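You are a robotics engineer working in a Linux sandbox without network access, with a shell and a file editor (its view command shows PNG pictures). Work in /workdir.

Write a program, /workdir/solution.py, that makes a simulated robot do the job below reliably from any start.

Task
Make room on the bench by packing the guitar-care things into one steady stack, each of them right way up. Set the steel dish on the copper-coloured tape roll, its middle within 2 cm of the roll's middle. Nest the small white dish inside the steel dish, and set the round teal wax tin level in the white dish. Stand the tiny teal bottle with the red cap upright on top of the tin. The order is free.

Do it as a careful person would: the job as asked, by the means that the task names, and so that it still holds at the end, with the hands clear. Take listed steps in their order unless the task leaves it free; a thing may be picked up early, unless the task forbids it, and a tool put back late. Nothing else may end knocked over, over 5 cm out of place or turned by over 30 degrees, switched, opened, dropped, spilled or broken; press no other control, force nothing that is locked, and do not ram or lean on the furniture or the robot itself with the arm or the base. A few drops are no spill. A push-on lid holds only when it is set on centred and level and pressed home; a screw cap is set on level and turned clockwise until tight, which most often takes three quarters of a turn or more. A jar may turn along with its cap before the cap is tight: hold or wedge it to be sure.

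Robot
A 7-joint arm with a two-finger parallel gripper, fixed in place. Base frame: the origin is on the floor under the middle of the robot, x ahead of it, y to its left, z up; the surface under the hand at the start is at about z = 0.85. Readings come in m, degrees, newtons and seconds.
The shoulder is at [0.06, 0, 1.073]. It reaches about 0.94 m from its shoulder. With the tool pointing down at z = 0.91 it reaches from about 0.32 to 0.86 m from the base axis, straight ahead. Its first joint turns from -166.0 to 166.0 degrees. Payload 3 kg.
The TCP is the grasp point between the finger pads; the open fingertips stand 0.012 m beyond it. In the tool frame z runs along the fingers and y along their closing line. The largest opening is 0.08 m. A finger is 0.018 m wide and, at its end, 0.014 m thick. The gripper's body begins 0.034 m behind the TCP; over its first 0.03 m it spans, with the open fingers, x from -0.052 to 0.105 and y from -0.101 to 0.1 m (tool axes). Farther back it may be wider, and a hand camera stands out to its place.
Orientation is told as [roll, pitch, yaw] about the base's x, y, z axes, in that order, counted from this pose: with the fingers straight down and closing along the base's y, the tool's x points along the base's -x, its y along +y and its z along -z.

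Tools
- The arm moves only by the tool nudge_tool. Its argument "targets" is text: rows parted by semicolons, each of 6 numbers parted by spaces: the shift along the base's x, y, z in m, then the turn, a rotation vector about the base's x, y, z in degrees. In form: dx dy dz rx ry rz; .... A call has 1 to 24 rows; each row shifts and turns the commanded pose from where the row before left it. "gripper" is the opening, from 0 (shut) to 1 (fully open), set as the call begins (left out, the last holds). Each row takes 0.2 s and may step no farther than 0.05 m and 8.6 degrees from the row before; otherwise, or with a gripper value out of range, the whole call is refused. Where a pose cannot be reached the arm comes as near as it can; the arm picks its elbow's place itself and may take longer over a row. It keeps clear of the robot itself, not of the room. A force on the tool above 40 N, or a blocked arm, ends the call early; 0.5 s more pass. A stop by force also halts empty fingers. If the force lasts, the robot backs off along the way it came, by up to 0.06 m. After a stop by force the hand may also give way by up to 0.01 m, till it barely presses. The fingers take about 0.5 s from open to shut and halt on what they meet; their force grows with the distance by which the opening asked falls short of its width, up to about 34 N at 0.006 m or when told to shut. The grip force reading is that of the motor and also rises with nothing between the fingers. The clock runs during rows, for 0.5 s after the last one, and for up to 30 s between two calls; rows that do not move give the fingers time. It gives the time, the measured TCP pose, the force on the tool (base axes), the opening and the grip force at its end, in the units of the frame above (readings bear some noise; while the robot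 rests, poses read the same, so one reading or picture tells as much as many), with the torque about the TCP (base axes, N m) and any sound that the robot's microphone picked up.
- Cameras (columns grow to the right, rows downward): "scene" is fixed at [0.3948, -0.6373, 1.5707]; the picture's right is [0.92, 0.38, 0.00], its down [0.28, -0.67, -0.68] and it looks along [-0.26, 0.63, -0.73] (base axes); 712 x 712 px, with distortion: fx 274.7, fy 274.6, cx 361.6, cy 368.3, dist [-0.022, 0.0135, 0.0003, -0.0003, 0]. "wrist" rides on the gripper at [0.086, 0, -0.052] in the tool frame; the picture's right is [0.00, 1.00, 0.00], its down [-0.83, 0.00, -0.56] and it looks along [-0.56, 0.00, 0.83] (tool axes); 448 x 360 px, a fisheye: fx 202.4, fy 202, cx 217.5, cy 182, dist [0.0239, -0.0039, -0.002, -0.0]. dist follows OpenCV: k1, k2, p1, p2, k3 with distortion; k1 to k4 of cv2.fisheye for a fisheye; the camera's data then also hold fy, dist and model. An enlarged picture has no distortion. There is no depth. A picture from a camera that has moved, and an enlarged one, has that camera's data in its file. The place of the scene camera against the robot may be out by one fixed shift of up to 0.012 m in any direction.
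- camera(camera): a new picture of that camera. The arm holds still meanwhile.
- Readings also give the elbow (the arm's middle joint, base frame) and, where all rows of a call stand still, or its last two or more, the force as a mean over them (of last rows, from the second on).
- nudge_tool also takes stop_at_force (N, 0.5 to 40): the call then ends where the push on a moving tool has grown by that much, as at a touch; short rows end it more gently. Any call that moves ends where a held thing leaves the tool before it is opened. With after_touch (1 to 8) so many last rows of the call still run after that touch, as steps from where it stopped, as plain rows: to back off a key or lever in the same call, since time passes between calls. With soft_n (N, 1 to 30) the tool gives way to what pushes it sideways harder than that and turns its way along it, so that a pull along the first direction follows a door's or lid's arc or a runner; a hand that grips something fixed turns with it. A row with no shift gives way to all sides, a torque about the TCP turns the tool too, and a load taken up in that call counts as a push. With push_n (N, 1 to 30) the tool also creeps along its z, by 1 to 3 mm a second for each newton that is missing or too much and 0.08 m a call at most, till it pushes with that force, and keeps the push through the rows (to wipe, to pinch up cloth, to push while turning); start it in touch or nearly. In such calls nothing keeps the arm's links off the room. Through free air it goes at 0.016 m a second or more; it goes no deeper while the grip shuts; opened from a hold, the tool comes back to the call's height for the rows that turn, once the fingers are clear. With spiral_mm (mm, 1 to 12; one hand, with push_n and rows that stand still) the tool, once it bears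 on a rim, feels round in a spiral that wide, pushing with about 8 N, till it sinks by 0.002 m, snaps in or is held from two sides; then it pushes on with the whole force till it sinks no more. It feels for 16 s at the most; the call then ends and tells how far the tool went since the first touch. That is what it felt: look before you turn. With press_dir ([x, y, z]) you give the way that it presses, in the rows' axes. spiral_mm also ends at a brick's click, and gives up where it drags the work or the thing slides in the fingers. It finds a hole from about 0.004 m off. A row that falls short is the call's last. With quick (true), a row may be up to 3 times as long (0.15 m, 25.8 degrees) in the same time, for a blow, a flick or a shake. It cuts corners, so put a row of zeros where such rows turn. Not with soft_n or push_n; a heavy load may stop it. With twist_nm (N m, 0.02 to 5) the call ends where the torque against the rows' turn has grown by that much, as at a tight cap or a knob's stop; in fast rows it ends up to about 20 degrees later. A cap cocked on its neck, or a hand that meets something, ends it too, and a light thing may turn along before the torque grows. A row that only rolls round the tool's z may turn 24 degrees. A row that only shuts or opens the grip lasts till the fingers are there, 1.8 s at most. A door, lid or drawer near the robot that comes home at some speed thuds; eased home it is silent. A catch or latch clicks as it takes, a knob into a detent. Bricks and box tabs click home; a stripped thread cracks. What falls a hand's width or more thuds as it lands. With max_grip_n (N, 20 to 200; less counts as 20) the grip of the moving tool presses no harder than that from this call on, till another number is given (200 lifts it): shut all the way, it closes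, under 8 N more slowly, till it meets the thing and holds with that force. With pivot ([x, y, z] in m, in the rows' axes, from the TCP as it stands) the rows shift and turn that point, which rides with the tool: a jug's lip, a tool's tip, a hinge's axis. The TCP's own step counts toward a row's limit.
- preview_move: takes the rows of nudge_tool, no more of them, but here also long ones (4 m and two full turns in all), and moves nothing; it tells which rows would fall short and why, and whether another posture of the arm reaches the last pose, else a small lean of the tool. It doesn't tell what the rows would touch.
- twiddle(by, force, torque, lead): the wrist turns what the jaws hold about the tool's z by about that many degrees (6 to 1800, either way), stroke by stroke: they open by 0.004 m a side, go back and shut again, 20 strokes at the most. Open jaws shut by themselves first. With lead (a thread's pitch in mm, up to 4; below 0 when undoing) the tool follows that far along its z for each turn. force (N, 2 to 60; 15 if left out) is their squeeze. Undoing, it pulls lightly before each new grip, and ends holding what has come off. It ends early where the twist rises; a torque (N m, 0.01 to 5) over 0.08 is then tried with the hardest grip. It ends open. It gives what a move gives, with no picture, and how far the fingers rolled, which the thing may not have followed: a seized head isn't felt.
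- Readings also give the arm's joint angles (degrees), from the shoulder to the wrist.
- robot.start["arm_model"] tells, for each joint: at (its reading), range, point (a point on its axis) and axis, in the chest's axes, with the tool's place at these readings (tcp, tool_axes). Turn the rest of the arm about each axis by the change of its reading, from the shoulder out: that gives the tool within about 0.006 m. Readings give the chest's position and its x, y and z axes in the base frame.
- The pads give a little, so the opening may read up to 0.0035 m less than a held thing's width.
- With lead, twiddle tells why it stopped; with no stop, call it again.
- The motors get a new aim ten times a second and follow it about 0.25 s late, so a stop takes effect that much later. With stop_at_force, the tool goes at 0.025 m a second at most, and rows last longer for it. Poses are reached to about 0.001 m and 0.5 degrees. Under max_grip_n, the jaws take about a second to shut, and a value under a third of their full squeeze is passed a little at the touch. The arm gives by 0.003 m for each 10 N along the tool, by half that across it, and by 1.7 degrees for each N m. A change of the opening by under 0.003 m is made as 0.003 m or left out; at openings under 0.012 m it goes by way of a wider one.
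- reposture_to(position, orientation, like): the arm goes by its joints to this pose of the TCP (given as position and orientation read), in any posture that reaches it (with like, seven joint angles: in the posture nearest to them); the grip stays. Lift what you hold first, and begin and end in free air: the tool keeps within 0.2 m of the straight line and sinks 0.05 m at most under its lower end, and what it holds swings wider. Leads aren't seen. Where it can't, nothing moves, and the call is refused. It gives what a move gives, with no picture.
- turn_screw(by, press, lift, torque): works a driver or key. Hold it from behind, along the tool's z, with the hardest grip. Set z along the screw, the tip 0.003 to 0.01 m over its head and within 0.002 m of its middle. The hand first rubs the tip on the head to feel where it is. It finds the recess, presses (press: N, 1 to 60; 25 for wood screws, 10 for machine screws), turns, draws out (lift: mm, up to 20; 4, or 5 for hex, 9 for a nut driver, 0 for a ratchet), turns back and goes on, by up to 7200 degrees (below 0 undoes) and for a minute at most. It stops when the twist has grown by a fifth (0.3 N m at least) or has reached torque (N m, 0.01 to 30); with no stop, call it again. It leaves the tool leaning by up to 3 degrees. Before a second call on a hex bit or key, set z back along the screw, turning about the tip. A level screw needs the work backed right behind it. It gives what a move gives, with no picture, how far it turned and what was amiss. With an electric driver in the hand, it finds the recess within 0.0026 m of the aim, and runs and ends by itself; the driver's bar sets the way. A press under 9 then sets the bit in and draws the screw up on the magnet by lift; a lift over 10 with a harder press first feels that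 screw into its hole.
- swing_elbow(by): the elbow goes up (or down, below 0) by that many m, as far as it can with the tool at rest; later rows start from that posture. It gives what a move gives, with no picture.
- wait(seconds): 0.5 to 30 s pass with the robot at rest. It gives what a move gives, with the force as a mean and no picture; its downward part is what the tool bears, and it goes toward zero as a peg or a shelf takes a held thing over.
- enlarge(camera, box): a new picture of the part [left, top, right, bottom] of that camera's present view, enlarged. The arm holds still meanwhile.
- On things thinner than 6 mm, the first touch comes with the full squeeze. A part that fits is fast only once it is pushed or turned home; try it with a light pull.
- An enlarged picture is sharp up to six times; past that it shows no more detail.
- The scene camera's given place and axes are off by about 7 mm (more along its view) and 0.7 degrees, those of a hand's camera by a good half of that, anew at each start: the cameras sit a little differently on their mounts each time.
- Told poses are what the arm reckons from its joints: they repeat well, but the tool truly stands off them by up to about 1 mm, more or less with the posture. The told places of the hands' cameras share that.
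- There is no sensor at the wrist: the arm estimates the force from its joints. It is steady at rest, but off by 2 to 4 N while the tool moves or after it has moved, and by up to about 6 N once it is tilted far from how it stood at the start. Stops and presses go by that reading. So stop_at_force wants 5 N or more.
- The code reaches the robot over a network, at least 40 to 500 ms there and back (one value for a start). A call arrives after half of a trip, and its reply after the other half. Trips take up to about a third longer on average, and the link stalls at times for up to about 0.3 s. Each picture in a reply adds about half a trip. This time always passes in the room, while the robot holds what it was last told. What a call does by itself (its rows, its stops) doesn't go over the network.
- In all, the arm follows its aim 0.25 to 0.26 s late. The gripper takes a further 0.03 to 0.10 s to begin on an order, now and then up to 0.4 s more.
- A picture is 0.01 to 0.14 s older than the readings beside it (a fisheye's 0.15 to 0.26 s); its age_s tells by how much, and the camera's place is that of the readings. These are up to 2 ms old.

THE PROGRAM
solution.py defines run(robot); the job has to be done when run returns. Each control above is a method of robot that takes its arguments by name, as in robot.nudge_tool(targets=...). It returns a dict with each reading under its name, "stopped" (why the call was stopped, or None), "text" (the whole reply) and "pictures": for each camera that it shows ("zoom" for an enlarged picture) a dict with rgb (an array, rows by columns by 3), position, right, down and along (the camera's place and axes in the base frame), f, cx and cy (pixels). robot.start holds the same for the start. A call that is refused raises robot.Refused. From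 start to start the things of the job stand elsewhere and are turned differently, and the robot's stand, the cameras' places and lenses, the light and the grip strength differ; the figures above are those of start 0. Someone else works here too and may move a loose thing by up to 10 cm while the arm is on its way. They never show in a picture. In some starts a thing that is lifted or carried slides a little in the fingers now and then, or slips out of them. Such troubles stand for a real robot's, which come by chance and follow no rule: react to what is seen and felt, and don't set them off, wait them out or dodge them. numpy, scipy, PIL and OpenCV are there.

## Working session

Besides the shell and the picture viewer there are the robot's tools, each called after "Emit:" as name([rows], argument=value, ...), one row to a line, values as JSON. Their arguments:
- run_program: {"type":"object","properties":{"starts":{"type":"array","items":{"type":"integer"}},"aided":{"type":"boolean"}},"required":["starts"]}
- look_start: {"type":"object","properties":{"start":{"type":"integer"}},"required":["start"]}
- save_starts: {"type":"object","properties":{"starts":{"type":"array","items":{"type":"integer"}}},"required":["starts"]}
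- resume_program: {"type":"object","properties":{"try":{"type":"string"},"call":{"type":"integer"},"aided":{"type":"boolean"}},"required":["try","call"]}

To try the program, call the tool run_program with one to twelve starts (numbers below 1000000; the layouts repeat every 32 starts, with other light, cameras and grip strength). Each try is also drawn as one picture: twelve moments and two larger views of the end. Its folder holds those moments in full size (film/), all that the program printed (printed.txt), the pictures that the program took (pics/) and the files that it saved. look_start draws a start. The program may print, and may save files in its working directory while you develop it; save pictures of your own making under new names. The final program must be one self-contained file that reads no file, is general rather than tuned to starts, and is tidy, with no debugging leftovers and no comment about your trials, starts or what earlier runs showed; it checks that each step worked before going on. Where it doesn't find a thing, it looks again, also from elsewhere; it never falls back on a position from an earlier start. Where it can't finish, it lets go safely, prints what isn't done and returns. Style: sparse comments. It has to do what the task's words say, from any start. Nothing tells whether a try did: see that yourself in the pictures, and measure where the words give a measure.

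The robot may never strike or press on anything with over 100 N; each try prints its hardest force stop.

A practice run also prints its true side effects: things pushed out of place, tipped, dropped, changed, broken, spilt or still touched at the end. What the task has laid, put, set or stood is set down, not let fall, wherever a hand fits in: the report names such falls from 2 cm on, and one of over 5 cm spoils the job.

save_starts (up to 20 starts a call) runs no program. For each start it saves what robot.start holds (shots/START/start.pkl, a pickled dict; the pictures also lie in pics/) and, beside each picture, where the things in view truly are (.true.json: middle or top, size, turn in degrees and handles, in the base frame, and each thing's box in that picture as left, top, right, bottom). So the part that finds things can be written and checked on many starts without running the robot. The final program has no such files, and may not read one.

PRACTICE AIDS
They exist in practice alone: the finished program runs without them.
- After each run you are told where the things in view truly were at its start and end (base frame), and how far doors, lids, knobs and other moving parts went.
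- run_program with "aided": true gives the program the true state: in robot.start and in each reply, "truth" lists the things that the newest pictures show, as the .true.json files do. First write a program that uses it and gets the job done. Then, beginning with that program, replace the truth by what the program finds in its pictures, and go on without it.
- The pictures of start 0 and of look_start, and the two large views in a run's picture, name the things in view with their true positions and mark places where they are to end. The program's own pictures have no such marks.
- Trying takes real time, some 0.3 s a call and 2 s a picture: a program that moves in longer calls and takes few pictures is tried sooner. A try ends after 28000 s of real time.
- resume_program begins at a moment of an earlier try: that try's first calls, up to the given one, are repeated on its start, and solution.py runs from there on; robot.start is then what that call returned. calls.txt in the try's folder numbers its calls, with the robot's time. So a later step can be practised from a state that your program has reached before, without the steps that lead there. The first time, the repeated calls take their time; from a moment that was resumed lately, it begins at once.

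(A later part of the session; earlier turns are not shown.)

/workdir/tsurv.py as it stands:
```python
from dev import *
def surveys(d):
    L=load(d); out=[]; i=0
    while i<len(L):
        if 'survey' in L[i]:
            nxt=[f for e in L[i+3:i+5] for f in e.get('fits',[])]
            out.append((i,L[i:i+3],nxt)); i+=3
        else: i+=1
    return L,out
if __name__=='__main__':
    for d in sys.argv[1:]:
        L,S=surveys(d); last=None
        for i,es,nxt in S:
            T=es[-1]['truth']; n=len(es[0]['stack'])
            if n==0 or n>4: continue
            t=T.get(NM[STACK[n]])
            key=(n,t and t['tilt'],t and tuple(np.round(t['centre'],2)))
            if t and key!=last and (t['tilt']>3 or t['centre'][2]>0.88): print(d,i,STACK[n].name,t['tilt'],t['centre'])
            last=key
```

```bash
cd /workdir && cat src/3_arm.py src/4_eyes.py
```

```text
class Setback(Exception):
    """A step went wrong; it may be tried again."""


class Impasse(Setback):
    """A step can't even be begun."""


@dataclass
class Pose:
    tcp: np.ndarray
    axes: np.ndarray

    def moved(self, shift):
        return Pose(self.tcp + shift, self.axes)

    def backed(self, distance):
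        return self.moved(-distance * self.axes[:, 2])

    def at_least(self, z):
        return self.moved(max(0, z - self.tcp[2]) * UP)

    def within(self, radius):
        return self.moved(min(0, radius - apart(self.tcp, SHOULDER)) * heading(bearing(self.tcp)))

    def to_tool(self, place):
        return Place(place.shape, (place.foot - self.tcp) @ self.axes, place.axis @ self.axes)

    def to_base(self, place):
        return Place(place.shape, self.tcp + self.axes @ place.foot, self.axes @ place.axis)

    @property
    def lean(self):
        return angle_between(self.axes[:, 2], -UP)

    @property
    def attitude(self):
        """The yaw, counted from the hand's bearing, and the lean, as a turn vector in the yawed axes."""
        lean = swing(-UP, self.axes[:, 2])
        closing = lean.T @ self.axes[:, 1]
        yaw = np.degrees(np.arctan2(-closing[0], closing[1]))
        return np.r_[(yaw - bearing(self.tcp) + 135) % 360 - 135, turn(UP, -yaw) @ turn_vector(lean)]


def posed(tcp, yaw=0.0, lean=(0, 0, 0)):
    return Pose(tcp, turn(UP, bearing(tcp) + yaw) @ turn(lean, 1) @ DOWN)


def around(angle, radius, z):
    return at_height(SHOULDER, z) + radius * heading(angle)


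def row(a, b):
    return np.r_[b.tcp - a.tcp, turn_vector(b.axes @ a.axes.T)]


def route(start, end, step):
    """Poses along the straight line, bent so as to keep off the robot's own stand."""
    first, last = start.attitude, end.attitude
    angles = bearing(start.tcp), bearing(end.tcp)
    if abs(angles[1] - angles[0]) > 130:
        attitude = (first + last) / 2
        half = posed(around(np.mean(angles), 0.36, (start.tcp[2] + end.tcp[2]) / 2), attitude[0], attitude[1:])
        return route(start, half, step) + route(half, end, step)
    nearest = min(0.33, apart(start.tcp, SHOULDER), apart(end.tcp, SHOULDER))

    def at(share):
        tcp, attitude = start.tcp + share * (end.tcp - start.tcp), first + share * (last - first)
        tcp = tcp + max(0, nearest - apart(tcp, SHOULDER)) * heading(bearing(tcp))
        return posed(tcp, attitude[0], attitude[1:])

    shares = np.linspace(0, 1, 40)
    poses = [at(share) for share in shares]
    rows = np.array([row(a, b) for a, b in zip(poses, poses[1:])])
    sizes = np.maximum(np.linalg.norm(rows[:, :3], axis=1) / step, np.linalg.norm(rows[:, 3:], axis=1) / 7.5)
    total = np.r_[0, np.cumsum(sizes + 1e-6)]
    marks = np.linspace(0, total[-1], int(np.ceil(total[-1])) + 1)[1:]
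    return [at(share) for share in np.interp(marks, total, shares)]


class Arm:
    def __init__(self, robot):
        self.robot = robot
        self.model = {key: np.array(value) for key, value in robot.start["arm_model"].items()}
        self.chest = np.array(robot.start["chest position"])
        self.note(robot.start)

    def note(self, reply):
        axes = Rotation.from_euler("xyz", reply["orientation"], degrees=True).as_matrix() @ DOWN
        self.pose = Pose(np.array(reply["position"]), axes)
        self.opening, self.joints = reply["opening"], reply["joint angles"]

    def send(self, rows, **options):
        """Runs the rows; tells why they were stopped, if they were."""
        for i in range(0, len(rows), 24):
            targets = "; ".join(" ".join(f"{value:.5f}" for value in r) for r in rows[i:i + 24])
            reply = self.robot.nudge_tool(targets=targets, **options)
            self.note(reply)
            if reply["stopped"]:
                return reply["stopped"]
        return None

    def move(self, end, step=0.04, **options):
        poses = [self.pose, *route(self.pose, end, step), end]
        return self.send([row(a, b) for a, b in zip(poses, poses[1:])], **options)

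    def go(self, end, step=0.04, within=0.003, **options):
        """Moves to the pose, and insists on arriving."""
        for _ in range(3):
            stopped = self.move(end, step, **options)
            if stopped:
                raise Setback(stopped)
            miss = row(self.pose, end)
            miss = max(np.linalg.norm(miss[:3]), 0.001 * np.linalg.norm(miss[3:]))
            if miss < within:
                return
        if miss > 0.004:
            raise Setback("the arm can't reach a pose")

    def travel(self, end):
        """Takes the empty hand over everything low, and round the front of everything tall, to the pose."""
        poses = [self.pose.at_least(CRUISE), end.at_least(CRUISE), end]
        if abs(bearing(end.tcp) - bearing(self.pose.tcp)) > 25:
            poses[1:1] = poses[0].within(0.6), poses[1].within(0.6)
        for pose in poses:
            if np.linalg.norm(row(self.pose, pose)) > 0.003:
                self.go(pose)

    def untwist(self):
        """Brings the elbow back over the arm once it has wandered far to one side."""
        if abs(self.joints[2]) > 60:
            pose = posed(around(bearing(self.pose.tcp), 0.42, BENCH + 0.33))
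            self.travel(pose)
            orientation = Rotation.from_matrix(pose.axes @ DOWN).as_euler("xyz", degrees=True)
            self.note(self.robot.reposture_to(position=pose.tcp.tolist(), orientation=orientation.tolist(),
                                              like=self.posture(pose).tolist()))

    def grip(self, width):
        self.send([np.zeros(6)] * 2, gripper=min(1.0, width / FULL_OPENING))

    def forward(self, joints):
        """The tool's pose at these joint angles, how each joint moves it, and the place of the wrist."""
        axes, shift, points, pivots = np.eye(3), self.chest, [], []
        for point, pivot, change in zip(self.model["point"], self.model["axis"], joints - self.model["at"]):
            points.append(shift + axes @ point)
            pivots.append(axes @ pivot)
            axes = axes @ turn(unit(pivot), change)
            shift = points[-1] - axes @ point
        pose = Pose(shift + axes @ self.model["tcp"], axes @ self.model["tool_axes"].T)
        return pose, np.hstack([np.radians(np.cross(pivots, pose.tcp - points)), pivots]).T, points[5]

    def posture(self, pose):
        """Joint angles for the pose, with the elbow up, the wrist well off the bench and play in every joint."""
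        joints = np.array([bearing(pose.tcp), 25, 0, 110, 0, 60, -pose.attitude[0]])
        low, high = (self.model["range"] + [5, -5]).T
        low[1:4], high[2] = (-65, 0, 44), 0
        weight = np.array([200, 200, 200, 1, 1, 1])
        for _ in range(25):
            now, effect, wrist = self.forward(joints)
            miss = row(now, pose) * weight
            if np.linalg.norm(miss) < 0.1:
                return joints if wrist[2] > BENCH + 0.135 else None
            effect = effect * weight[:, None] * (high > low)
            change = np.linalg.solve(effect.T @ effect + 0.002 * np.eye(7), effect.T @ miss)
            joints = np.clip(joints + change * min(1, 30 / abs(change).max()), low, high)
        return None

    def reaches(self, *poses):
        return all(self.posture(pose) is not None for pose in poses)


class Eyes:
    """The two cameras, with the wrist camera's true seat on the hand."""

    def __init__(self, robot, arm):
        self.robot, self.arm = robot, arm
        self.mount = np.zeros(6)
        self.first, self.first_pose = robot.start["pictures"]["wrist"], arm.pose
        self.start_views = [View(robot.start["pictures"]["scene"]), self.on_hand(self.first)]

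    def on_hand(self, picture):
        return View(picture, self.mount, (self.arm.pose, self.arm.opening))

    def scene(self):
        return View(self.robot.camera(camera="scene")["pictures"]["scene"])

    def wide(self):
        time.sleep(SETTLE)
        return self.on_hand(self.robot.camera(camera="wrist")["pictures"]["wrist"])

    def close_up(self, *places, margin=0.012):
        """An enlarged wrist picture that holds these places."""
        then, now = self.first_pose, self.arm.pose
        rims = [end + (place.shape.radius + margin) * swing(UP, place.axis) @ heading(angle)
                for place in places for end in (place.foot, place.top) for angle in range(0, 360, 30)]
        first = self.start_views[1]
        pixels = first.project(then.tcp + (np.array(rims) - now.tcp) @ now.axes @ then.axes.T)
        low, high = pixels.min(0), pixels.max(0)
        side = int(np.clip((high - low).max(), first.size[0] / 6, first.size[1] - 40))
        left, top = np.clip((low + high - side) / 2, 0, first.size - side - 1).astype(int).tolist()
        time.sleep(SETTLE)
        reply = self.robot.enlarge(camera="wrist", box=[left, top, left + side, top + side])
        return self.on_hand(reply["pictures"]["zoom"])

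    def measure(self, guess, shift=(0.005, 0.005, 0.003), lean=3, others=()):
        """The thing's place, from a close-up of the guess; None if it isn't there."""
        place = best_fit(self.close_up(guess), guess, shift, lean, others)
        return place if place.support > SURE else None

    def search(self, view, shape, middle, z=BENCH, others=()):
        """The thing's place, if it stands at that height near middle."""
        for _, guess in spot(view, shape, middle, 0.15, z)[:3]:
            place = self.measure(guess, (0.008, 0.008, 0.006), others=others)
            if place and abs(place.foot[2] - z) < 0.02:
                return place
        return None

    def survey(self, middle):
        start, views = self.arm.pose, []
        way = bearing(start.tcp) + (180 if apart(start.tcp, SHOULDER) > 0.42 else 0)
        for shift in (0, 0.05 * heading(way), 0.05 * heading(way + 90)):
            if views:
                self.arm.go(start.moved(shift))
            views.append(self.close_up(upright(TAPE, middle), margin=0.12))
        return Survey(views, middle)

    def calibrate(self, tape):
        """Finds how the wrist camera really sits, from views all round the roll."""
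        self.mount = np.zeros(6)
        sights = []
        for yaw, height in ((-60, 0.19), (-60, 0.09), (30, 0.09), (120, 0.09), (120, 0.19)):
            radius = np.clip(apart(tape.foot, SHOULDER), 0.33, 0.76)
            self.arm.go(posed(around(bearing(tape.foot), radius, BENCH + height), yaw))
            view = self.close_up(tape, margin=0.02)
            tape = best_fit(view, tape, (0.008, 0.008, 0.004), 1)
            if tape.support < SURE:
                raise Setback("the tape roll is no longer where it was")
            sights.append((view, (tape.top - view.centre) @ view.axes, tape.axis @ view.axes))

        def misfit(x):
            top, twist = at_height(x[6:], BENCH + TAPE.height), Rotation.from_rotvec(x[3:6])
            parts = [x[:3] / 0.006, x[3:6] / 0.007]
            for view, seen, axis in sights:
                parts.append((view.centre + view.axes @ (x[:3] + twist.apply(seen)) - top) / 0.0004)
                parts.append((view.axes @ twist.apply(axis) - UP) / 0.006)
            return np.concatenate(parts)

        solved = least_squares(misfit, np.r_[self.mount, tape.foot[:2]], x_scale=0.001)
        if abs(solved.fun).max() > 5:
            raise Setback("the views of the tape roll disagree")
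        self.mount = solved.x[:6]
        return upright(TAPE, solved.x[6:])
```

```bash
cd /workdir && cat src/5_job.py
```

```text
@dataclass
class Grip:
    """A way to hold a thing: poses of the hand, given from the upright thing's foot, and openings in m."""
    styles: list
    ready: float
    held: tuple
    loose: float


def pitched(degrees):
    """The hand leaning about its closing line, camera upward."""
    return turn((0, 1, 0), degrees) @ DOWN


def across(heights, pitches=range(-120, 171, 10), overlaps=(0.0055,)):
    """Poses with the fingertips a little past a point on the thing's axis."""
    return [Pose(height * UP, pitched(pitch)).backed(TIP - overlap)
            for height in heights for overlap in overlaps for pitch in pitches]


BY_THE_WALL = Grip([Pose(np.array([0, 0.0479 * side, 0.0293]), turn((1, 0, 0), -20 * side) @ DOWN) for side in (-1, 1)],
                   0.026, (0.002, 0.009), 0.020)
BY_THE_FACES = Grip([Pose(np.array([0, 0.022, 0.015]), turn((1, 0, 0), -90) @ DOWN)], 0.046, (0.025, 0.033), 0.044)
BY_THE_CAP = Grip(across([0.0418], range(14, 27)), 0.024, (0.011, 0.024), 0.030)
GRIPS = {
    STEEL: [BY_THE_WALL],
    WHITE: [Grip(across([0.0255, 0.016]), 0.080, (0.052, 0.071), 0.080)],
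    TIN: [Grip(across([0.027, 0.015], overlaps=(0.0055, 0.0025)), 0.064, (0.043, 0.052), 0.056), BY_THE_FACES],
    BOTTLE: [Grip(across([0.025], range(-120, 121, 5)), 0.040, (0.018, 0.025), 0.036)],
}


def block(xs, ys, zs):
    steps = [np.linspace(*ends, int(abs(ends[1] - ends[0]) / 0.012) + 2) for ends in (xs, ys, zs)]
    return np.stack(np.meshgrid(*steps), -1).reshape(-1, 3)


HAND = np.vstack([block((-0.02, 0.02), (-0.102, 0.102), (-0.05, -0.034)),
                  block((-0.027, 0.027), (-0.104, 0.104), (-0.11, -0.05)),
                  block((-0.052, -0.03), (-0.015, 0.015), (-0.085, -0.036)),
                  block((0.08, 0.106), (-0.013, 0.013), (-0.075, -0.046)),
                  block((-0.045, 0.045), (-0.04, 0.04), (-0.2, -0.11))])


def hand_at(pose):
    return pose.tcp + HAND @ pose.axes.T


def fingers_at(pose, opening):
    finger = np.vstack([block((-0.009, 0.009), (0, 0.014), (-0.012, TIP)),
                        block((-0.01, 0.01), (0.012, 0.026), (-0.034, -0.014))]) + [0, opening / 2, 0]
    return pose.tcp + np.vstack([finger, finger * [1, -1, 1]]) @ pose.axes.T


def off_bench(pose, opening):
    return hand_at(pose)[:, 2].min() > BENCH + 0.008 and fingers_at(pose, opening)[:, 2].min() > BENCH + 0.002


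def nearly_same(a, b):
    change = row(a, b)
    return np.linalg.norm(change[:3]) < 0.01 and np.linalg.norm(change[3:]) < 25


def all_round(style, place):
    """The pose, given from the foot of the upright thing, at every yaw about the thing's axis."""
    frame = swing(UP, place.axis) @ turn(UP, np.degrees(np.arctan2(place.axis[1], place.axis[0])))
    turns = [frame @ turn(UP, yaw) for yaw in range(0, 360, 10)]
    return [Pose(place.foot + axes @ style.tcp, axes @ style.axes) for axes in turns]


def lookout(shape, point, visited):
    """A high pose that shows the point. Unless the hand has been there, it stays over the bench's clear front."""
    distance = apart(point, SHOULDER)
    if shape is not BOTTLE or distance < 0.56:
        return posed(around(bearing(point), np.clip(distance - 0.045, 0.33, 0.5), BENCH + 0.3))
    if visited:
        return posed(around(bearing(point), np.clip(distance - 0.1, 0.5, 0.74), BENCH + 0.23), 180, (0, 20, 0))
    return posed(around(bearing(point), np.clip(distance - 0.12, 0.48, 0.52), BENCH + 0.32), 180, (0, 30, 0))


def seated(shape, base):
    return upright(shape, base.foot, base.foot[2] + base.shape.seat)


def matches(place, wanted, play=0.009):
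    return apart(place.foot, wanted.foot) < play and abs(place.foot[2] - wanted.foot[2]) < 0.005 and place.tilt < 4.5


class Job:
    def __init__(self, robot):
        self.arm = Arm(robot)
        self.eyes = Eyes(robot, self.arm)
        self.stack = []
        self.around_stack = None
        self.last_seen = {}
        self.handled = set()
        self.vacant = []
        self.failed = []
        self.grip = None
        self.held = None

    @property
    def seat(self):
        """Where the next thing belongs."""
        return seated(STACK[len(self.stack)], self.stack[-1])

    def look_from(self, pose):
        self.arm.untwist()
        self.arm.travel(pose)
        return self.eyes.wide()

    def hints(self, shape):
        """Points worth a closer look, and whether the hand has been there."""
        def suggested(*views):
            spots = [s for view in views for s in spot(view, shape, SHOULDER, 0.93)]
            return [(place.foot, False) for _, place in sorted(spots, key=lambda s: -s[0])[:3]]

        if shape in self.last_seen:
            yield self.last_seen[shape], shape in self.handled
        yield from suggested(*([self.eyes.scene()] if shape in self.handled else self.eyes.start_views))
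        if shape in self.handled:
            yield from ((self.last_seen[shape] + 0.22 * spoke, False) for spoke in spokes_round(UP, 6))
        for angle in (70, 25, -25, -70):
            view = self.look_from(lookout(shape, around(angle, 0.6, BENCH), False))
            yield from suggested(view, self.eyes.scene())

    def look_near(self, shape, point, visited):
        view = self.look_from(lookout(shape, point, visited))
        place = self.eyes.search(view, shape, point)
        if shape is TAPE or not (place or shape in self.last_seen):
            return place, None
        survey = self.eyes.survey(place.foot if place else point)
        if shape in self.handled or not place:
            likely = survey.likeliest(shape, [self.seat, *filter(None, [place])], self.stack)
            place = likely and self.eyes.measure(likely, 0.003, 4, self.stack)
        return place, survey

    def find(self, shape):
        """The thing's place, and a survey of what is around it."""
        tried = []
        for point, visited in self.hints(shape):
            if abs(bearing(point)) < 130 and all(apart(point, other) > 0.06 for other in tried):
                tried += [] if visited else [point]
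                place, survey = self.look_near(shape, point, visited)
                if place:
                    self.last_seen[shape] = place.foot
                    return place, survey
        raise Impasse(f"the {shape.name} is nowhere to be seen")

    def easiest(self, options, rise):
        """The first of the options (cost, pose, ...), by cost, that the arm reaches with room to rise."""
        for option in sorted(options, key=lambda option: option[0]):
            pose = option[1]
            if self.arm.reaches(pose, pose.moved(rise * UP)):
                return option[1:]
        raise Impasse("no pose of the hand is within reach")

    def room(self, points, relief):
        return min(relief.room(points), *(member.gaps(points).min() for member in self.stack))

    def hand_room(self, pose, relief):
        return self.room(np.vstack([hand_at(pose.backed(distance)) for distance in (0, 0.04)]), relief)

    def awkwardness(self, pose, opening, relief):
        cramped = max(0, 1 - self.hand_room(pose, relief) / 0.03) ** 2
        cramped += max(0, 0.5 - self.room(fingers_at(pose, opening), relief) / 0.012) ** 2
        outward = max(0, -pose.axes[:, 2] @ heading(bearing(pose.tcp)))
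        return 3 * cramped + pose.lean / 80 + 0.3 * outward + abs(pose.attitude[0] - 20) / 1500

    def placements(self, style):
        """The poses from which a thing held like that goes onto the stack, in the camera's sight."""
        poses = all_round(style, self.seat)
        clear = (style.axes[2, 0] > -0.36 and off_bench(poses[0], 0)
                 and fingers_at(poses[0], 0)[:, 2].min() > self.stack[-1].top[2] - 0.005
                 and min(member.gaps(hand_at(poses[0])).min() for member in self.stack) > 0.005)
        return poses if clear else []

    def detour(self, style, shape):
        """The cost of holding a thing like that; it is high if the thing must be set down and taken again."""
        if any(self.arm.reaches(pose, pose.moved(0.05 * UP)) for pose in self.placements(style)[::3]):
            return style.lean / 200 + 20 * style.backed(-TIP).tcp[2]
        pinch = style.backed(0.0055 - TIP).tcp
        return 2 + angle_between(style.axes[:, 2], pitched(25)[:, 2]) / 60 + 20 * abs(pinch[2] - shape.height / 2)

    def plan_grasp(self, place, survey):
        relief = Relief(survey, place, *self.stack)
        place = place if place.tilt > 6 else Place(place.shape, place.foot, UP)
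        if place.shape is BOTTLE and place.tilt < 6:
            return self.plan_cap_grasp(place, survey, relief)
        options = []
        for grip in GRIPS[place.shape]:
            for style in grip.styles:
                poses = [pose for pose in all_round(style, place)
                         if pose.lean < min(45, place.tilt + 25) and off_bench(pose, grip.ready)]
                detour = poses and self.detour(style, place.shape)
                options += [(detour + self.awkwardness(pose, grip.ready, relief)
                             + sum(nearly_same(pose, other) for other in self.failed), pose, grip) for pose in poses]
        pose, grip = self.easiest(options, 0.12)
        if self.hand_room(pose, relief) < -0.008:
            raise Impasse(f"the hand has no room to take the {place.shape.name}")
        return pose, grip

    def plan_cap_grasp(self, place, survey, relief):
        """The fingers have least in their way if the hand comes in square to the bench, camera outward."""
        square = bench_normal(survey.views[0], place.foot) + 176
        options = []
        for style in BY_THE_CAP.styles:
            for yaw in range(-150, 181, 30):
                axes = turn(UP, square + yaw)
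                pose = Pose(place.foot + axes @ style.tcp, axes @ style.axes)
                options.append((abs(yaw) / 30 + pose.lean / 20 + max(0, -self.hand_room(pose, relief)) / 0.005, pose))
        return *self.easiest(options, 0.09), BY_THE_CAP

    def approach(self, shape):
        """Brings the open fingers to just over the thing; gives its place and the pose that takes it."""
        place, survey = self.find(shape)
        grasp, self.grip = self.plan_grasp(place, survey)
        if shape is not BOTTLE and shape not in self.handled:
            self.vacant.append((place.foot, Relief(survey, place, *self.stack)))
        self.arm.grip(self.grip.ready)
        self.arm.travel(grasp.backed(0.13 if self.grip is BY_THE_CAP else 0.09))
        for distance in (0.03, 0.02):
            seen = self.eyes.measure(place, others=self.stack)
            if seen is None:
                raise Setback(f"the {shape.name} is no longer where it was")
            grasp = grasp.moved(seen.middle - place.middle)
            place, self.last_seen[shape] = seen, seen.foot
            if matches(place, self.seat):
                break
            self.arm.go(grasp.backed(distance), within=0.001, stop_at_force=12)
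        return place, grasp

    def holds(self):
        low, high = self.grip.held
        return low < self.arm.opening < high

    def take(self, place, grasp):
        arm = self.arm
        self.handled.add(place.shape)
        self.failed.append(grasp)
        arm.move(grasp, stop_at_force=7)
        if np.linalg.norm(arm.pose.tcp - grasp.tcp) > 0.004:
            raise Setback(f"the hand meets something on its way to the {place.shape.name}")
        arm.grip(0)
        if not self.holds():
            arm.grip(self.grip.ready)
            raise Setback(f"the {place.shape.name} isn't in the fingers")
        self.failed.pop()
        self.held = arm.pose.to_tool(place)

    def lift(self):
        """Raises the thing over the stack and the bench's low things, and draws it to the clear front."""
        arm, place = self.arm, self.arm.pose.to_base(self.held)
        height = max(BENCH + 0.058, self.stack[-1].top[2] + 0.013) + 0.025 * ramp(place.tilt, 20, 60)
        if 0.05 < apart(place.middle, self.seat.foot) < 0.09:
            arm.go(arm.pose.moved(0.012 * unit((place.middle - self.seat.foot) * [1, 1, 0]) + 0.005 * UP))
        arm.go(arm.pose.moved((height - arm.pose.to_base(self.held).lowest) * UP), 0.02)
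        if place.shape is BOTTLE and apart(arm.pose.tcp, SHOULDER) > 0.6:
            outward = unit(arm.pose.axes[:, 2] * [1, 1, 0]) if self.grip is BY_THE_CAP else heading(bearing(place.foot))
            arm.go(arm.pose.moved(-min(0.24, apart(arm.pose.tcp, SHOULDER) - 0.48) * outward), 0.03)
        return height

    def holding(self, place, axes):
        """The pose that has the held thing at that place, turning least from these axes."""
        axes = swing(axes @ self.held.axis, place.axis) @ axes
        return Pose(place.foot - axes @ self.held.foot, axes)

    def look_at_held(self):
        """Measures the thing in the fingers anew; gives it and the close-up, which shows the stack too."""
        guess = self.arm.pose.to_base(self.held)
        view = self.eyes.close_up(guess, self.stack[-1])
        for shift, lean in ((0.003, 6), (0.006, 20)):
            place = best_fit(view, guess, shift, lean)
            if place.support > SURE and self.holds():
                self.held = self.arm.pose.to_tool(place)
                return place, view
        raise Setback(f"the {guess.shape.name} has shifted in the fingers")

    def shift_stack(self, top):
        shift = (top.foot - self.stack[-1].foot) * [1, 1, 0]
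        self.stack = [Place(member.shape, member.foot + shift, UP) for member in self.stack]

    def follow_stack(self, view, held):
        """Measures the top of the stack from beside the held thing, searching if it was moved."""
        was = self.stack[-1]
        now = best_fit(view, was, (0.004, 0.004, 0.001), 1, [held])
        if now.support < SURE:
            now = self.eyes.search(self.eyes.wide(), was.shape, was.foot, was.foot[2], [held])
        if not now or not matches(now, was, 0.15):
            raise Setback("the stack is no longer as it was")
        self.shift_stack(now)

    def put(self, height):
        arm, shape = self.arm, self.held.shape
        poses = self.placements(self.holding(upright(shape, np.zeros(3), 0), DOWN))
        if not poses:
            raise Setback(f"the {shape.name} has to be taken another way")
        options = [(self.awkwardness(pose, 0, self.around_stack), pose) for pose in poses]
        axes = self.easiest(options, 0.05)[0].axes
        for _ in range(5):
            arm.go(self.holding(upright(shape, self.seat.foot, height), axes), 0.03)
            place, view = self.look_at_held()
            self.follow_stack(view, place)
            if apart(place.foot, self.seat.foot) < 0.005:
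                break
        seat = self.seat
        arm.go(self.holding(upright(shape, seat.foot, self.stack[-1].top[2] + 0.009), axes), 0.02, within=0.001)
        arm.move(self.holding(seat, axes).moved(-0.003 * UP), 0.004, stop_at_force=5)
        place, _ = self.look_at_held()
        if apart(place.foot, seat.foot) > 0.006 or place.foot[2] > seat.foot[2] + 0.008:
            raise Setback(f"the {shape.name} doesn't come down on its seat")
        self.release()
        place = self.eyes.measure(seat, 0.004, 4, self.stack)
        if not place or not matches(place, seat):
            raise Setback(f"the {shape.name} doesn't sit right")
        return place

    def release(self):
        self.arm.grip(self.grip.loose)
        self.last_seen[self.held.shape], self.held = self.arm.pose.to_base(self.held).foot, None
        self.arm.go(self.arm.pose.backed(0.035), 0.01)
        self.arm.go(self.arm.pose.moved(0.035 * UP))

    def park(self):
        """Sets the held thing down where another once stood: upright if the hand allows it, else on its side."""
        arm, shape, options = self.arm, self.held.shape, []
        for axes in (self.holding(self.seat, DOWN).axes, *map(pitched, range(-20, 71, 5))):
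            place = Pose(np.zeros(3), axes).to_base(self.held)
            style = Pose(-at_height(place.middle, place.lowest), axes)
            if off_bench(style.moved(BENCH * UP), self.grip.loose):
                unsteady = min(place.tilt, 60 + abs(place.tilt - 85)) / 10
                options += [(unsteady + self.awkwardness(pose, self.grip.loose, relief)
                             + abs(apart(foot, SHOULDER) - 0.5), pose) for foot, relief in self.vacant
                            for pose in all_round(style, upright(shape, foot))[::2]]
        pose, = self.easiest(options, 0.12)
        arm.go(arm.pose.at_least(pose.tcp[2] + 0.08), 0.02)
        arm.go(pose.at_least(arm.pose.tcp[2]), 0.03)
        arm.go(pose.moved(0.03 * UP), 0.02)
        self.let_down()

    def let_down(self):
        drop = self.arm.pose.to_base(self.held).lowest - BENCH + 0.005
        self.arm.move(self.arm.pose.moved(-drop * UP), 0.005, stop_at_force=5)
        self.release()

    def take_stock(self):
        """Keeps of the stack what still stands."""
        view = self.look_from(lookout(TAPE, self.stack[-1].foot, True))
        while self.stack:
            was = self.stack[-1]
            now = self.eyes.measure(was, others=self.stack[:-1])
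            now = now or self.eyes.search(view, was.shape, was.foot, was.foot[2], self.stack[:-1])
            if now and matches(now, was, 0.15):
                return self.shift_stack(now)
            self.last_seen[self.stack.pop().shape] = was.foot

    def recover(self):
        """Leaves the hand empty and clear; tells whether it had a thing to set down."""
        arm, laden = self.arm, False
        for way in (self.park, self.park, self.let_down):
            if self.held:
                arm.grip(0)
                if arm.opening < 0.0015:
                    self.last_seen[self.held.shape], self.held = arm.pose.tcp, None
            if self.held:
                laden = True
                try:
                    way()
                except Setback as setback:
                    print(f"While setting a thing aside: {setback}")
        arm.move(arm.pose.backed(0.03), 0.01)
        arm.move(arm.pose.at_least(CRUISE))
        return laden

    def lay_foundation(self):
        tape, _ = self.find(TAPE)
        self.stack = [self.eyes.calibrate(tape)]
        self.arm.travel(lookout(TAPE, tape.foot, True))
        self.around_stack = Relief(self.eyes.survey(self.stack[0].foot), self.stack[0])

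    def add_next(self):
        place, grasp = self.approach(self.seat.shape)
        if not matches(place, self.seat):
            self.take(place, grasp)
            place = self.put(self.lift())
        self.stack.append(upright(place.shape, place.foot, self.seat.foot[2]))

    def build(self):
        """Tells whether the whole stack was seen to stand in the end."""
        doubt, impasses = False, 0
        for _ in range(24):
            try:
                if doubt or len(self.stack) == len(STACK):
                    self.take_stock()
                if len(self.stack) == len(STACK):
                    return True
                doubt = False
                if self.stack:
                    self.add_next()
                else:
                    self.lay_foundation()
            except Setback as setback:
                print(f"Setback: {setback}")
                doubt = self.recover() or doubt
                impasses += isinstance(setback, Impasse)
                if impasses == 2:
                    break
        return False


def run(robot):
    job = Job(robot)
    if job.build():
        print("The stack is complete.")
    else:
        missing = ", ".join(shape.name for shape in STACK[len(job.stack):])
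        print(f"Not stacked: {missing}." if missing else "The stack could not be checked.")
```

```bash
cd /workdir && cat harness.py && cat tr.sh && cat ed.py && cat dev.py && cat showlog.py && ls runs/017 runs/017/* | head -60
```

```text
# ---- dev harness ----
import pickle as _pk, traceback as _tb, io as _io, contextlib as _cl, zlib as _z
_LOG=[]; _run=run; _bf=best_fit; _T={}; _BRIEF=[]
_NM=dict(zip(STACK,['roll of copper tape','steel parts dish','small oil dish','wax tin','small oil bottle']))
def _f(v,k=1000,n=1): return np.round(np.asarray(v)*k,n).tolist()
def best_fit(view,guess,shift,lean,others=()):
    p=_bf(view,guess,shift,lean,others); t=_T.get(_NM.get(guess.shape))
    print('    fit',guess.shape.name,'pic',len(_LOG)-1,'sup %.2f'%p.support,'foot',_f(p.foot,1,4),'tilt %.1f'%p.tilt,'d',_f(p.foot-guess.foot),*(['ERR',_f(p.middle-t['centre']),t['tilt']] if t else []))
    _LOG[-1].setdefault('fits',[]).append((guess.shape.name,guess.foot,guess.axis,p.foot,p.axis,p.support,shift,lean,[(o.shape.name,o.foot,o.axis) for o in others]))
    return p
class _R:
    def __init__(s,r): s.r=r; s.start=r.start; s.Refused=r.Refused; s.last=r.start; s.n=0
    def __getattr__(s,k):
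        def call(**a):
            o=getattr(s.r,k)(**a); s.n+=1
            for t in o.get('truth') or []: _T[t['name']]=t
            if 'position' in o:
                s.last=o
                print('  #%d'%s.n,o['clock'],k[:6] if k!='nudge_tool' else '',{x[:5]:v for x,v in a.items() if x in ('gripper','stop_at_force')} or '',o['position'],o['orientation'],'op',o['opening'],'F',o['contact_force'],'q',[int(x) for x in o['joint angles']],'el %.2f'%o['elbow'][2],(o['stopped'] or '')[:60],'SHORT' if 'out of reach' in o['text'] else '',o.get('heard') or '')
            for c,p in (o.get('pictures') or {}).items():
                q=dict(p); q['rgb']=cv2.imencode('.jpg',p['rgb'][:,:,::-1],[1,97,cv2.IMWRITE_JPEG_SAMPLING_FACTOR,cv2.IMWRITE_JPEG_SAMPLING_FACTOR_444])[1]
                _LOG.append(dict(cam=c,n=s.n,pic=q,pos=s.last['position'],ori=s.last['orientation'],op=s.last['opening'],mount=_J[0].eyes.mount.copy(),truth=dict(_T),stack=[(m.shape.name,m.foot) for m in _J[0].stack]))
            return o
        return call
_J=[]
def _trace(cls,name):
    f=getattr(cls,name)
    def g(self,*a,**k):
        if cls is Job and not _J: _J.append(self)
        print(name,*[x.name if isinstance(x,Shape) else (_f(x,1,3) if isinstance(x,np.ndarray) else '') for x in a]); r=f(self,*a,**k)
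        if name=='calibrate': print('  mount',_f(self.mount[:3]),_f(np.degrees(self.mount[3:]),1,2),'tape',_f(r.foot,1,4))
        if name=='survey':
            for e in _LOG[-3:]: e['survey']=a[0]
        if name=='find':
            t=_T.get(_NM[a[0]])
            if r[0].tilt>6 or r[0].foot[2]>0.865: print('found %s t%.0f z%.3f (%s)'%(a[0].name[:5],r[0].tilt,r[0].middle[2],t and '%d %.3f'%(t['tilt'],t['centre'][2])))
        if name=='easiest': print('  pose',_f(r[0].tcp,1,4),_f(r[0].attitude,1,1),'cost %.2f'%min(o[0] for o in a[0] if o[1] is r[0]))
        return r
    setattr(cls,name,g)
for _n in ('build','lay_foundation','add_next','find','look_near','plan_grasp','easiest','take','lift','put','release','recover','park','take_stock'):
    _trace(Job,_n)
for _n in ('calibrate','survey'): _trace(Eyes,_n)
_PLAN=[]
_send=Arm.send
def _forced(self,rows,**o):
    job=_J[0]
    if job.held and not o and _PLAN and _PLAN[0][0]==job.held.shape.name:
        _,kind,d=_PLAN[0]; p=self.pose.to_base(job.held).middle; last=p
        for i,r in enumerate(rows):
            for share in np.linspace(0.1,1,10):
                q=p+r[:3]*share
                if (apart(q,job.seat.foot)<d if kind=='near' else apart(q,job.last_seen[job.held.shape])>d):
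                    s=_send(self,[*rows[:i],r*share])
                    if s: return s
                    _send(self,[r*0.3,np.zeros(6)],gripper=min(1,self.opening/0.08+0.25)); print('FORCED %.5s %s %.3f'%_PLAN.pop(0))
                    self.note(self.robot.nudge_tool(targets='0 0 0.012 0 0 0'))
                    return 'forced slip'
            p=p+r[:3]
    return _send(self,rows,**o)
Arm.send=_forced
def _plan(rng): return []
def run(robot):
    rng=np.random.default_rng(_z.crc32(robot.start['pictures']['scene']['rgb'].tobytes())); _PLAN[:]=_plan(rng)
    b=_io.StringIO(); t0=time.process_time()
    with _cl.redirect_stdout(b):
        try: _run(_R(robot))
        except Exception: print(_tb.format_exc()); _BRIEF.append(_tb.format_exc()[-400:])
    open('trace.txt','w').write(b.getvalue()); _pk.dump(_LOG,open('log.pkl','wb'))
    print('; '.join([l.replace('Setback: ','').replace('stopped in row','row')[:48] for l in b.getvalue().split('\n') if l.startswith(('Setback','While','The stack','Not st','found','FORCED')) and 'forced slip' not in l]+_BRIEF))
    print('cpu %.0f'%(time.process_time()-t0),[(_f(_T[n]['centre'],1,3),_T[n]['tilt']) for n in _NM.values() if n in _T])
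#!/bin/bash
# tr.sh RUN pattern nlines [moves]
f=runs/$1/trace.txt
if [ -n "$4" ]; then F='^(easiest|plan_grasp|survey|recover|add_next)'; else F='^(easiest|plan_grasp|survey|recover|add_next|find|release|lift|  #[0-9]+ [^s]*el [0-9.]+ *$)'; fi
awk "/$2/{f=1} f" $f | grep -vE "$F" | grep -vE "'(stop_|gripp)'.* el [0-9.]+ *$" | sed 's/q \[.*el [0-9.]*//' | cut -c1-150 | head -$3
def edit(p,*pairs):
    p='/workdir/src/'+p if '/' not in p and p[0].isdigit() else p
    s=open(p).read()
    for a,b in pairs:
        if isinstance(a,tuple):
            i=s.index(a[0]); j=s.index(a[1],i) if a[1] else len(s); s=s[:i]+b+s[j:]
        else:
            assert a in s,a
            s=s.replace(a,b)
    open(p,'w').write(s)
import sys,time,glob,os; from showlog import *
exec(''.join(open(f).read() for f in sorted(glob.glob('src/*.py'))))
SH={s.name:s for s in STACK}
NM=dict(zip(STACK,['roll of copper tape','steel parts dish','small oil dish','wax tin','small oil bottle']))
def view(e):
    pose=Pose(np.array(e['pos']),Rotation.from_euler('xyz',e['ori'],degrees=True).as_matrix()@DOWN)
    return View(e['pic'],e['mount'],(pose,e['op'])) if e['cam']!='scene' else View(e['pic'])
def draw(v,places,label=''):
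    im=v.rgb.copy()
    for p in places:
        pts,_=outline(p,v)
        for q in v.project(pts): cv2.circle(im,tuple(np.round(q).astype(int)),1,(0,255,0),-1)
    cv2.putText(im,label,(5,30),0,1,(255,255,0),2); return im
import sys,pickle,cv2,numpy as np
from vis import mont,g
def load(d):
    L=pickle.load(open(f'runs/{d}/log.pkl','rb'))
    for e in L: e['pic']['rgb']=cv2.imdecode(e['pic']['rgb'],1)[:,:,::-1].copy()
    return L
if __name__=='__main__':
    L=load(sys.argv[1])
    if len(sys.argv)==2:
        print([(i,e['cam'][0],e['n']) for i,e in enumerate(L)])
    else:
        idx=[int(a) for a in sys.argv[4:]]
        ims=[]
        for i in idx:
            im=g(L[i]['pic']['rgb']); cv2.putText(im,str(i),(5,25),0,0.8,(255,255,0),2); ims.append(im)
        cv2.imwrite('v/m.png',mont(ims,int(sys.argv[2]),int(sys.argv[3])))ls: cannot access 'runs/017': No such file or directory
ls: cannot access 'runs/017/*': No such file or directory
```

```bash
cd /workdir && cat tplan.py tfall.py; ls runs
```

```text
from tfall import *
import pickle
class FR:
    def __init__(s): s.start=pickle.load(open('shots/0/start.pkl','rb'))
for d,i,n,es,t in cases():
    sh=STACK[n]; S=Survey([view(e) for e in es],es[0]['survey']); stack=[Place(SH[a],b,UP) for a,b in es[0]['stack']]
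    key=f'v/pl_{d}_{i}.pkl'
    if os.path.exists(key): p=Place(sh,*pickle.load(open(key,'rb')))
    else:
        p=S.likeliest(sh,[seated(sh,stack[-1]),*[g for _,g in spot(S.views[0],sh,S.middle,0.15)[:1]]],stack); pickle.dump((p.foot,p.axis),open(key,'wb'))
    J=Job(FR()); J.stack=stack; t0=time.time()
    try:
        pose,grip=J.plan_grasp(p,S); h=pose.to_tool(p); J.held=h; st=J.holding(upright(sh,np.zeros(3),0),DOWN); R=Relief(S,p,*stack)
        print(d[-7:],i,sh.name[:5],'tilt %.0f'%p.tilt,'att',pose.attitude.round(0),'held axis',h.axis.round(2),'mid',(h.middle*1000).round(0),'direct',bool(J.placements(st)),'room %.0f %.0f'%(1000*J.hand_room(pose,R),1000*J.room(fingers_at(pose,grip.ready),R)),'%.0fs'%(time.time()-t0))
    except Setback as e: print(d,i,e)
from tsurv import *
import pickle
def cases():
    if os.path.exists('cases.pkl') and 'new' not in sys.argv: return pickle.load(open('cases.pkl','rb'))
    out=[]
    for d in sorted(os.listdir('runs')):
        if d<'014' or not os.path.exists(f'runs/{d}/log.pkl'): continue
        L,S=surveys(d); last=None
        for i,es,nxt in S:
            T=es[-1]['truth']; n=len(es[0]['stack'])
            if n==0 or n>4: continue
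            t=T.get(NM[STACK[n]]); key=(n,t and t['tilt']//5,t and tuple(np.round(t['centre'],2)))
            if t and key!=last and (t['tilt']>3 or t['centre'][2]>0.879) and 0.8<t['centre'][2]<1 and apart(t['centre'],es[0]['survey'])<0.2: out.append((d,i,n,es,t))
            last=key
    pickle.dump(out,open('cases.pkl','wb')); return out
if __name__=='__main__':
  ims=[]
  for d,i,n,es,t in cases():
    sh=STACK[n]; t0=time.time(); S=Survey([view(e) for e in es],es[0]['survey']); stack=[Place(SH[a],b,UP) for a,b in es[0]['stack']]
    import dev
    seat=seated(sh,stack[-1]); up=[g for _,g in spot(S.views[0],sh,S.middle,0.15)[:1]]
    p=S.likeliest(sh,[seat,*up],stack)
    print(d,i,sh.name,'true',t['tilt'],'%.0fs'%(time.time()-t0),p and '%.2f t%.0f e%.0f'%(p.support,p.tilt,1000*np.linalg.norm(p.middle-t['centre'])),p and [round(label(v,p),1) for v in S.views],p and p.axis.round(1))
003_start2
004_start2
005_start3
006_start25
009_start2
010_start20
010_start25
011_start1
011_start10
011_start15
011_start29
011_start31
011_start9
012_start10
012_start15
012_start31
013_start0
013_start14
013_start29
013_start9
014_start25
014_start29
015_start64
015_start65
015_start66
015_start67
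015_start68
015_start69
015_start70
015_start71
016_start72
016_start73
016_start74
016_start75
017_start72
017_start73
017_start74
017_start75
```

```bash
cd /workdir && ls runs/017_start72; grep -E '^(Setback|found|FORCED|While|  pose|    fit wax)' runs/017_start72/trace.txt | cut -c1-170 | tail -70
```

```text
calls.txt
film
film.png
log.pkl
pics
printed.txt
solution.py
trace.txt
found white t1 z0.910 (0 0.909)
  pose [0.5059, -0.0373, 0.9274] [24.8, 0.0, 0.0, 0.0] cost 0.40
  pose [0.5044, -0.0799, 0.9104] [20.2, 0.2, -0.7, 0.0] cost 0.19
    fit wax tin pic 46 sup 0.73 foot [0.3572, 0.1581, 0.8494] tilt 0.5 d [1.2, 2.1, -0.6] ERR [0.4, 0.2, -0.6] 0
  pose [0.3572, 0.1581, 0.8829] [22.0, 0.0, 0.0, 0.0] cost 0.43
    fit wax tin pic 50 sup 0.73 foot [0.3572, 0.1581, 0.8504] tilt 0.7 d [-0.0, -0.0, 1.0] ERR [0.3, 0.2, 0.4] 0
    fit wax tin pic 51 sup 0.75 foot [0.3573, 0.1578, 0.851] tilt 0.5 d [0.1, -0.3, 0.6] ERR [0.4, -0.1, 1.0] 0
  pose [0.5056, -0.0792, 0.9185] [20.1, -0.1, -0.3, 0.0] cost 1.21
FORCED wax t near 0.016
Setback: forced slip
    fit wax tin pic 53 sup 0.28 foot [0.5176, -0.0861, 0.8528] tilt 3.0 d [-6.9, 12.4, 2.8] ERR [11.2, -3.6, -39.3] 90
    fit wax tin pic 57 sup 0.47 foot [0.5001, -0.0691, 0.9077] tilt 90.2 d [1.9, -0.6, -3.0] ERR [0.3, -0.2, 0.7] 90
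    fit wax tin pic 60 sup 0.31 foot [0.5122, -0.0859, 0.8437] tilt 4.8 d [-7.8, 14.1, -6.3] ERR [4.8, -2.8, -48.3] 90
    fit wax tin pic 64 sup 0.49 foot [0.5112, -0.0904, 0.9089] tilt 89.7 d [-1.1, -0.3, 3.9] ERR [-3.0, 4.8, 2.0] 90
    fit wax tin pic 66 sup 0.07 foot [0.8525, 0.1787, 0.8555] tilt 4.5 d [6.5, 0.7, 5.5] ERR [345.7, 259.5, -36.5] 90
    fit wax tin pic 67 sup 0.23 foot [0.8697, 0.203, 0.8458] tilt 6.3 d [-0.3, -7.0, -4.2] ERR [361.1, 285.1, -46.3] 90
    fit wax tin pic 68 sup 0.27 foot [0.8129, 0.2189, 0.8549] tilt 5.1 d [-1.1, 0.9, 4.9] ERR [306.4, 302.2, -37.2] 90
    fit wax tin pic 73 sup 0.15 foot [0.8349, -0.0564, 0.8729] tilt 177.2 d [4.9, -0.4, 22.9] ERR [327.3, 25.9, -49.1] 90
    fit wax tin pic 74 sup 0.22 foot [0.874, 0.0057, 0.8401] tilt 1.3 d [-8.0, -0.3, -9.9] ERR [367.4, 87.6, -51.9] 90
    fit wax tin pic 79 sup 0.15 foot [0.837, -0.0528, 0.8721] tilt 169.7 d [8.5, 3.7, 22.1] ERR [329.4, 26.6, -49.7] 90
    fit wax tin pic 84 sup 0.07 foot [0.6273, 0.1844, 0.8572] tilt 2.8 d [10.8, -3.6, 7.2] ERR [121.0, 266.6, -34.8] 90
    fit wax tin pic 107 sup 0.31 foot [0.9284, 0.0558, 0.8504] tilt 6.6 d [-5.6, -4.2, 0.4] ERR [420.3, 136.4, -41.7] 90
    fit wax tin pic 108 sup 0.38 foot [0.8269, 0.2871, 0.8513] tilt 3.5 d [2.9, -0.9, 1.3] ERR [319.6, 368.3, -40.7] 90
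    fit wax tin pic 109 sup 0.28 foot [0.8243, 0.2244, 0.847] tilt 8.4 d [-1.7, 14.4, -3.0] ERR [319.1, 305.2, -45.1] 90
    fit wax tin pic 120 sup 0.27 foot [0.9206, -0.0595, 0.8567] tilt 1.0 d [-5.4, -3.5, 6.7] ERR [413.9, 22.5, -35.3] 90
    fit wax tin pic 121 sup 0.21 foot [0.9453, -0.0373, 0.8897] tilt 174.4 d [1.3, -9.3, 39.7] ERR [439.3, 43.6, -32.2] 90
    fit wax tin pic 122 sup 0.14 foot [0.8255, -0.0493, 0.8802] tilt 173.6 d [-34.5, -25.3, 30.2] ERR [320.0, 31.9, -41.7] 90
Setback: the wax tin is nowhere to be seen
    fit wax tin pic 127 sup 0.29 foot [0.5183, -0.0863, 0.8497] tilt 3.1 d [-10.2, 6.2, -0.3] ERR [12.1, -4.0, -42.4] 90
    fit wax tin pic 131 sup 0.47 foot [0.5006, -0.0692, 0.9073] tilt 89.9 d [1.3, -0.3, -1.8] ERR [0.8, -0.3, 0.3] 90
    fit wax tin pic 134 sup 0.30 foot [0.5155, -0.0837, 0.8345] tilt 3.2 d [-8.5, 14.3, -15.5] ERR [8.3, -2.5, -57.5] 90
    fit wax tin pic 138 sup 0.56 foot [0.4958, -0.0689, 0.9172] tilt 91.2 d [-3.8, 0.2, 9.0] ERR [-4.0, -0.1, 9.9] 90
found wax t t91 z0.917 (90 0.907)
  pose [0.5105, -0.0988, 0.9237] [134.3, -10.9, -40.8, 0.0] cost 1.68
    fit wax tin pic 139 sup 0.75 foot [0.5001, -0.0678, 0.9072] tilt 90.9 d [4.3, 1.1, -10.0] ERR [0.4, 1.0, -0.0] 90
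    fit wax tin pic 140 sup 0.73 foot [0.4999, -0.0683, 0.9072] tilt 89.7 d [-0.2, -0.4, 0.0] ERR [0.2, 0.6, 0.3] 90
Setback: the wax tin isn't in the fingers
    fit wax tin pic 142 sup 0.32 foot [0.5168, -0.0564, 0.8493] tilt 9.2 d [-1.1, 9.9, -0.7] ERR [11.6, 7.5, -42.9] 90
    fit wax tin pic 146 sup 0.58 foot [0.5141, -0.0533, 0.9072] tilt 90.0 d [1.0, 0.7, 0.1] ERR [-0.3, -0.1, 0.2] 90
found wax t t90 z0.907 (90 0.907)
  pose [0.4881, -0.0739, 0.9144] [54.0, -10.9, -39.6, 0.0] cost 3.06
    fit wax tin pic 147 sup 0.68 foot [0.5159, -0.0522, 0.9068] tilt 90.8 d [1.8, 1.1, -0.4] ERR [1.5, 1.0, -0.4] 90
    fit wax tin pic 148 sup 0.76 foot [0.5158, -0.0525, 0.9083] tilt 92.5 d [-0.0, -0.2, 1.5] ERR [1.4, 0.9, 0.6] 90
  pose [0.509, -0.0706, 0.9185] [88.9, 0.7, 52.1, 0.0] cost 3.23
    fit wax tin pic 149 sup 0.00 foot [0.5123, -0.079, 0.9573] tilt 7.4 d [5.3, 0.6, 10.3] ERR [-12.2, -15.1, 65.2] 90
    fit wax tin pic 149 sup 0.00 foot [0.5139, -0.0686, 0.9606] tilt 24.7 d [6.9, 10.9, 13.6] ERR [-11.8, -12.9, 67.3] 90
Setback: the wax tin has shifted in the fingers
    fit wax tin pic 151 sup 0.30 foot [0.5335, -0.0633, 0.8517] tilt 7.4 d [-4.6, 5.1, 1.7] ERR [6.5, -1.3, -40.5] 90
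    fit wax tin pic 155 sup 0.52 foot [0.537, -0.0702, 0.907] tilt 90.4 d [-0.1, 0.7, -0.9] ERR [-0.3, 0.4, -0.1] 90
found wax t t90 z0.907 (90 0.907)
  pose [0.5105, -0.0502, 0.9139] [-24.9, -10.9, -39.9, 0.0] cost 3.13
    fit wax tin pic 156 sup 0.74 foot [0.5379, -0.0714, 0.9069] tilt 90.7 d [1.0, -1.2, -0.1] ERR [0.6, -0.8, -0.3] 90
    fit wax tin pic 157 sup 0.81 foot [0.5381, -0.0717, 0.9076] tilt 92.1 d [0.2, -0.3, 0.8] ERR [0.9, -1.0, 0.1] 90
Setback: the wax tin isn't in the fingers
    fit wax tin pic 159 sup 0.33 foot [0.5522, -0.0796, 0.8554] tilt 4.1 d [-11.9, 6.1, 5.4] ERR [10.6, 6.3, -36.7] 90
    fit wax tin pic 165 sup 0.42 foot [0.5354, -0.0851, 0.8984] tilt 165.5 d [-4.6, 2.9, 48.4] ERR [-1.9, 0.8, -23.1] 90
    fit wax tin pic 170 sup 0.16 foot [0.8233, -0.056, 0.8854] tilt 177.0 d [-6.7, 0.0, 35.4] ERR [281.8, 29.7, -36.6] 90
    fit wax tin pic 171 sup 0.32 foot [0.9292, -0.0806, 0.8525] tilt 8.0 d [13.2, -2.6, 2.5] ERR [387.8, 2.4, -39.6] 90
    fit wax tin pic 172 sup 0.27 foot [0.8641, 0.0026, 0.8464] tilt 1.5 d [-17.9, -1.4, -3.6] ERR [323.2, 88.0, -45.6] 90
    fit wax tin pic 177 sup 0.12 foot [0.8297, -0.055, 0.8754] tilt 174.5 d [-0.4, 2.6, 25.4] ERR [288.6, 28.5, -46.5] 90
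    fit wax tin pic 178 sup 0.23 foot [0.8643, 0.0057, 0.844] tilt 5.3 d [-19.8, -0.7, -6.0] ERR [324.5, 89.9, -48.1] 90
    fit wax tin pic 179 sup 0.25 foot [0.896, -0.0752, 0.8508] tilt 0.3 d [-10.1, -13.6, 0.8] ERR [355.1, 9.8, -41.2] 90
    fit wax tin pic 184 sup 0.19 foot [0.6194, 0.1875, 0.8521] tilt 5.5 d [3.3, 0.6, 2.1] ERR [79.8, 272.6, -40.0] 90
    fit wax tin pic 213 sup 0.44 foot [0.9233, 0.0523, 0.8537] tilt 3.4 d [-8.7, -9.7, 3.7] ERR [381.7, 137.9, -38.4] 90
    fit wax tin pic 214 sup 0.31 foot [0.9132, 0.2483, 0.8513] tilt 10.5 d [-2.8, -3.7, 1.3] ERR [374.8, 334.0, -41.0] 90
    fit wax tin pic 215 sup 0.26 foot [0.8307, 0.2898, 0.8764] tilt 173.4 d [8.7, 3.8, 26.4] ERR [291.4, 375.4, -45.5] 90
    fit wax tin pic 220 sup 0.29 foot [0.9245, 0.0604, 0.8528] tilt 3.2 d [-7.5, -7.6, 2.8] ERR [383.7, 144.6, -39.2] 90
    fit wax tin pic 221 sup 0.15 foot [0.9897, 0.0316, 0.883] tilt 177.0 d [1.7, 1.6, 33.0] ERR [448.4, 115.8, -39.0] 90
    fit wax tin pic 222 sup 0.27 foot [0.851, 0.1925, 0.8551] tilt 8.1 d [-13.0, -11.5, 5.1] ERR [311.1, 279.3, -37.1] 90
Setback: the wax tin is nowhere to be seen
```

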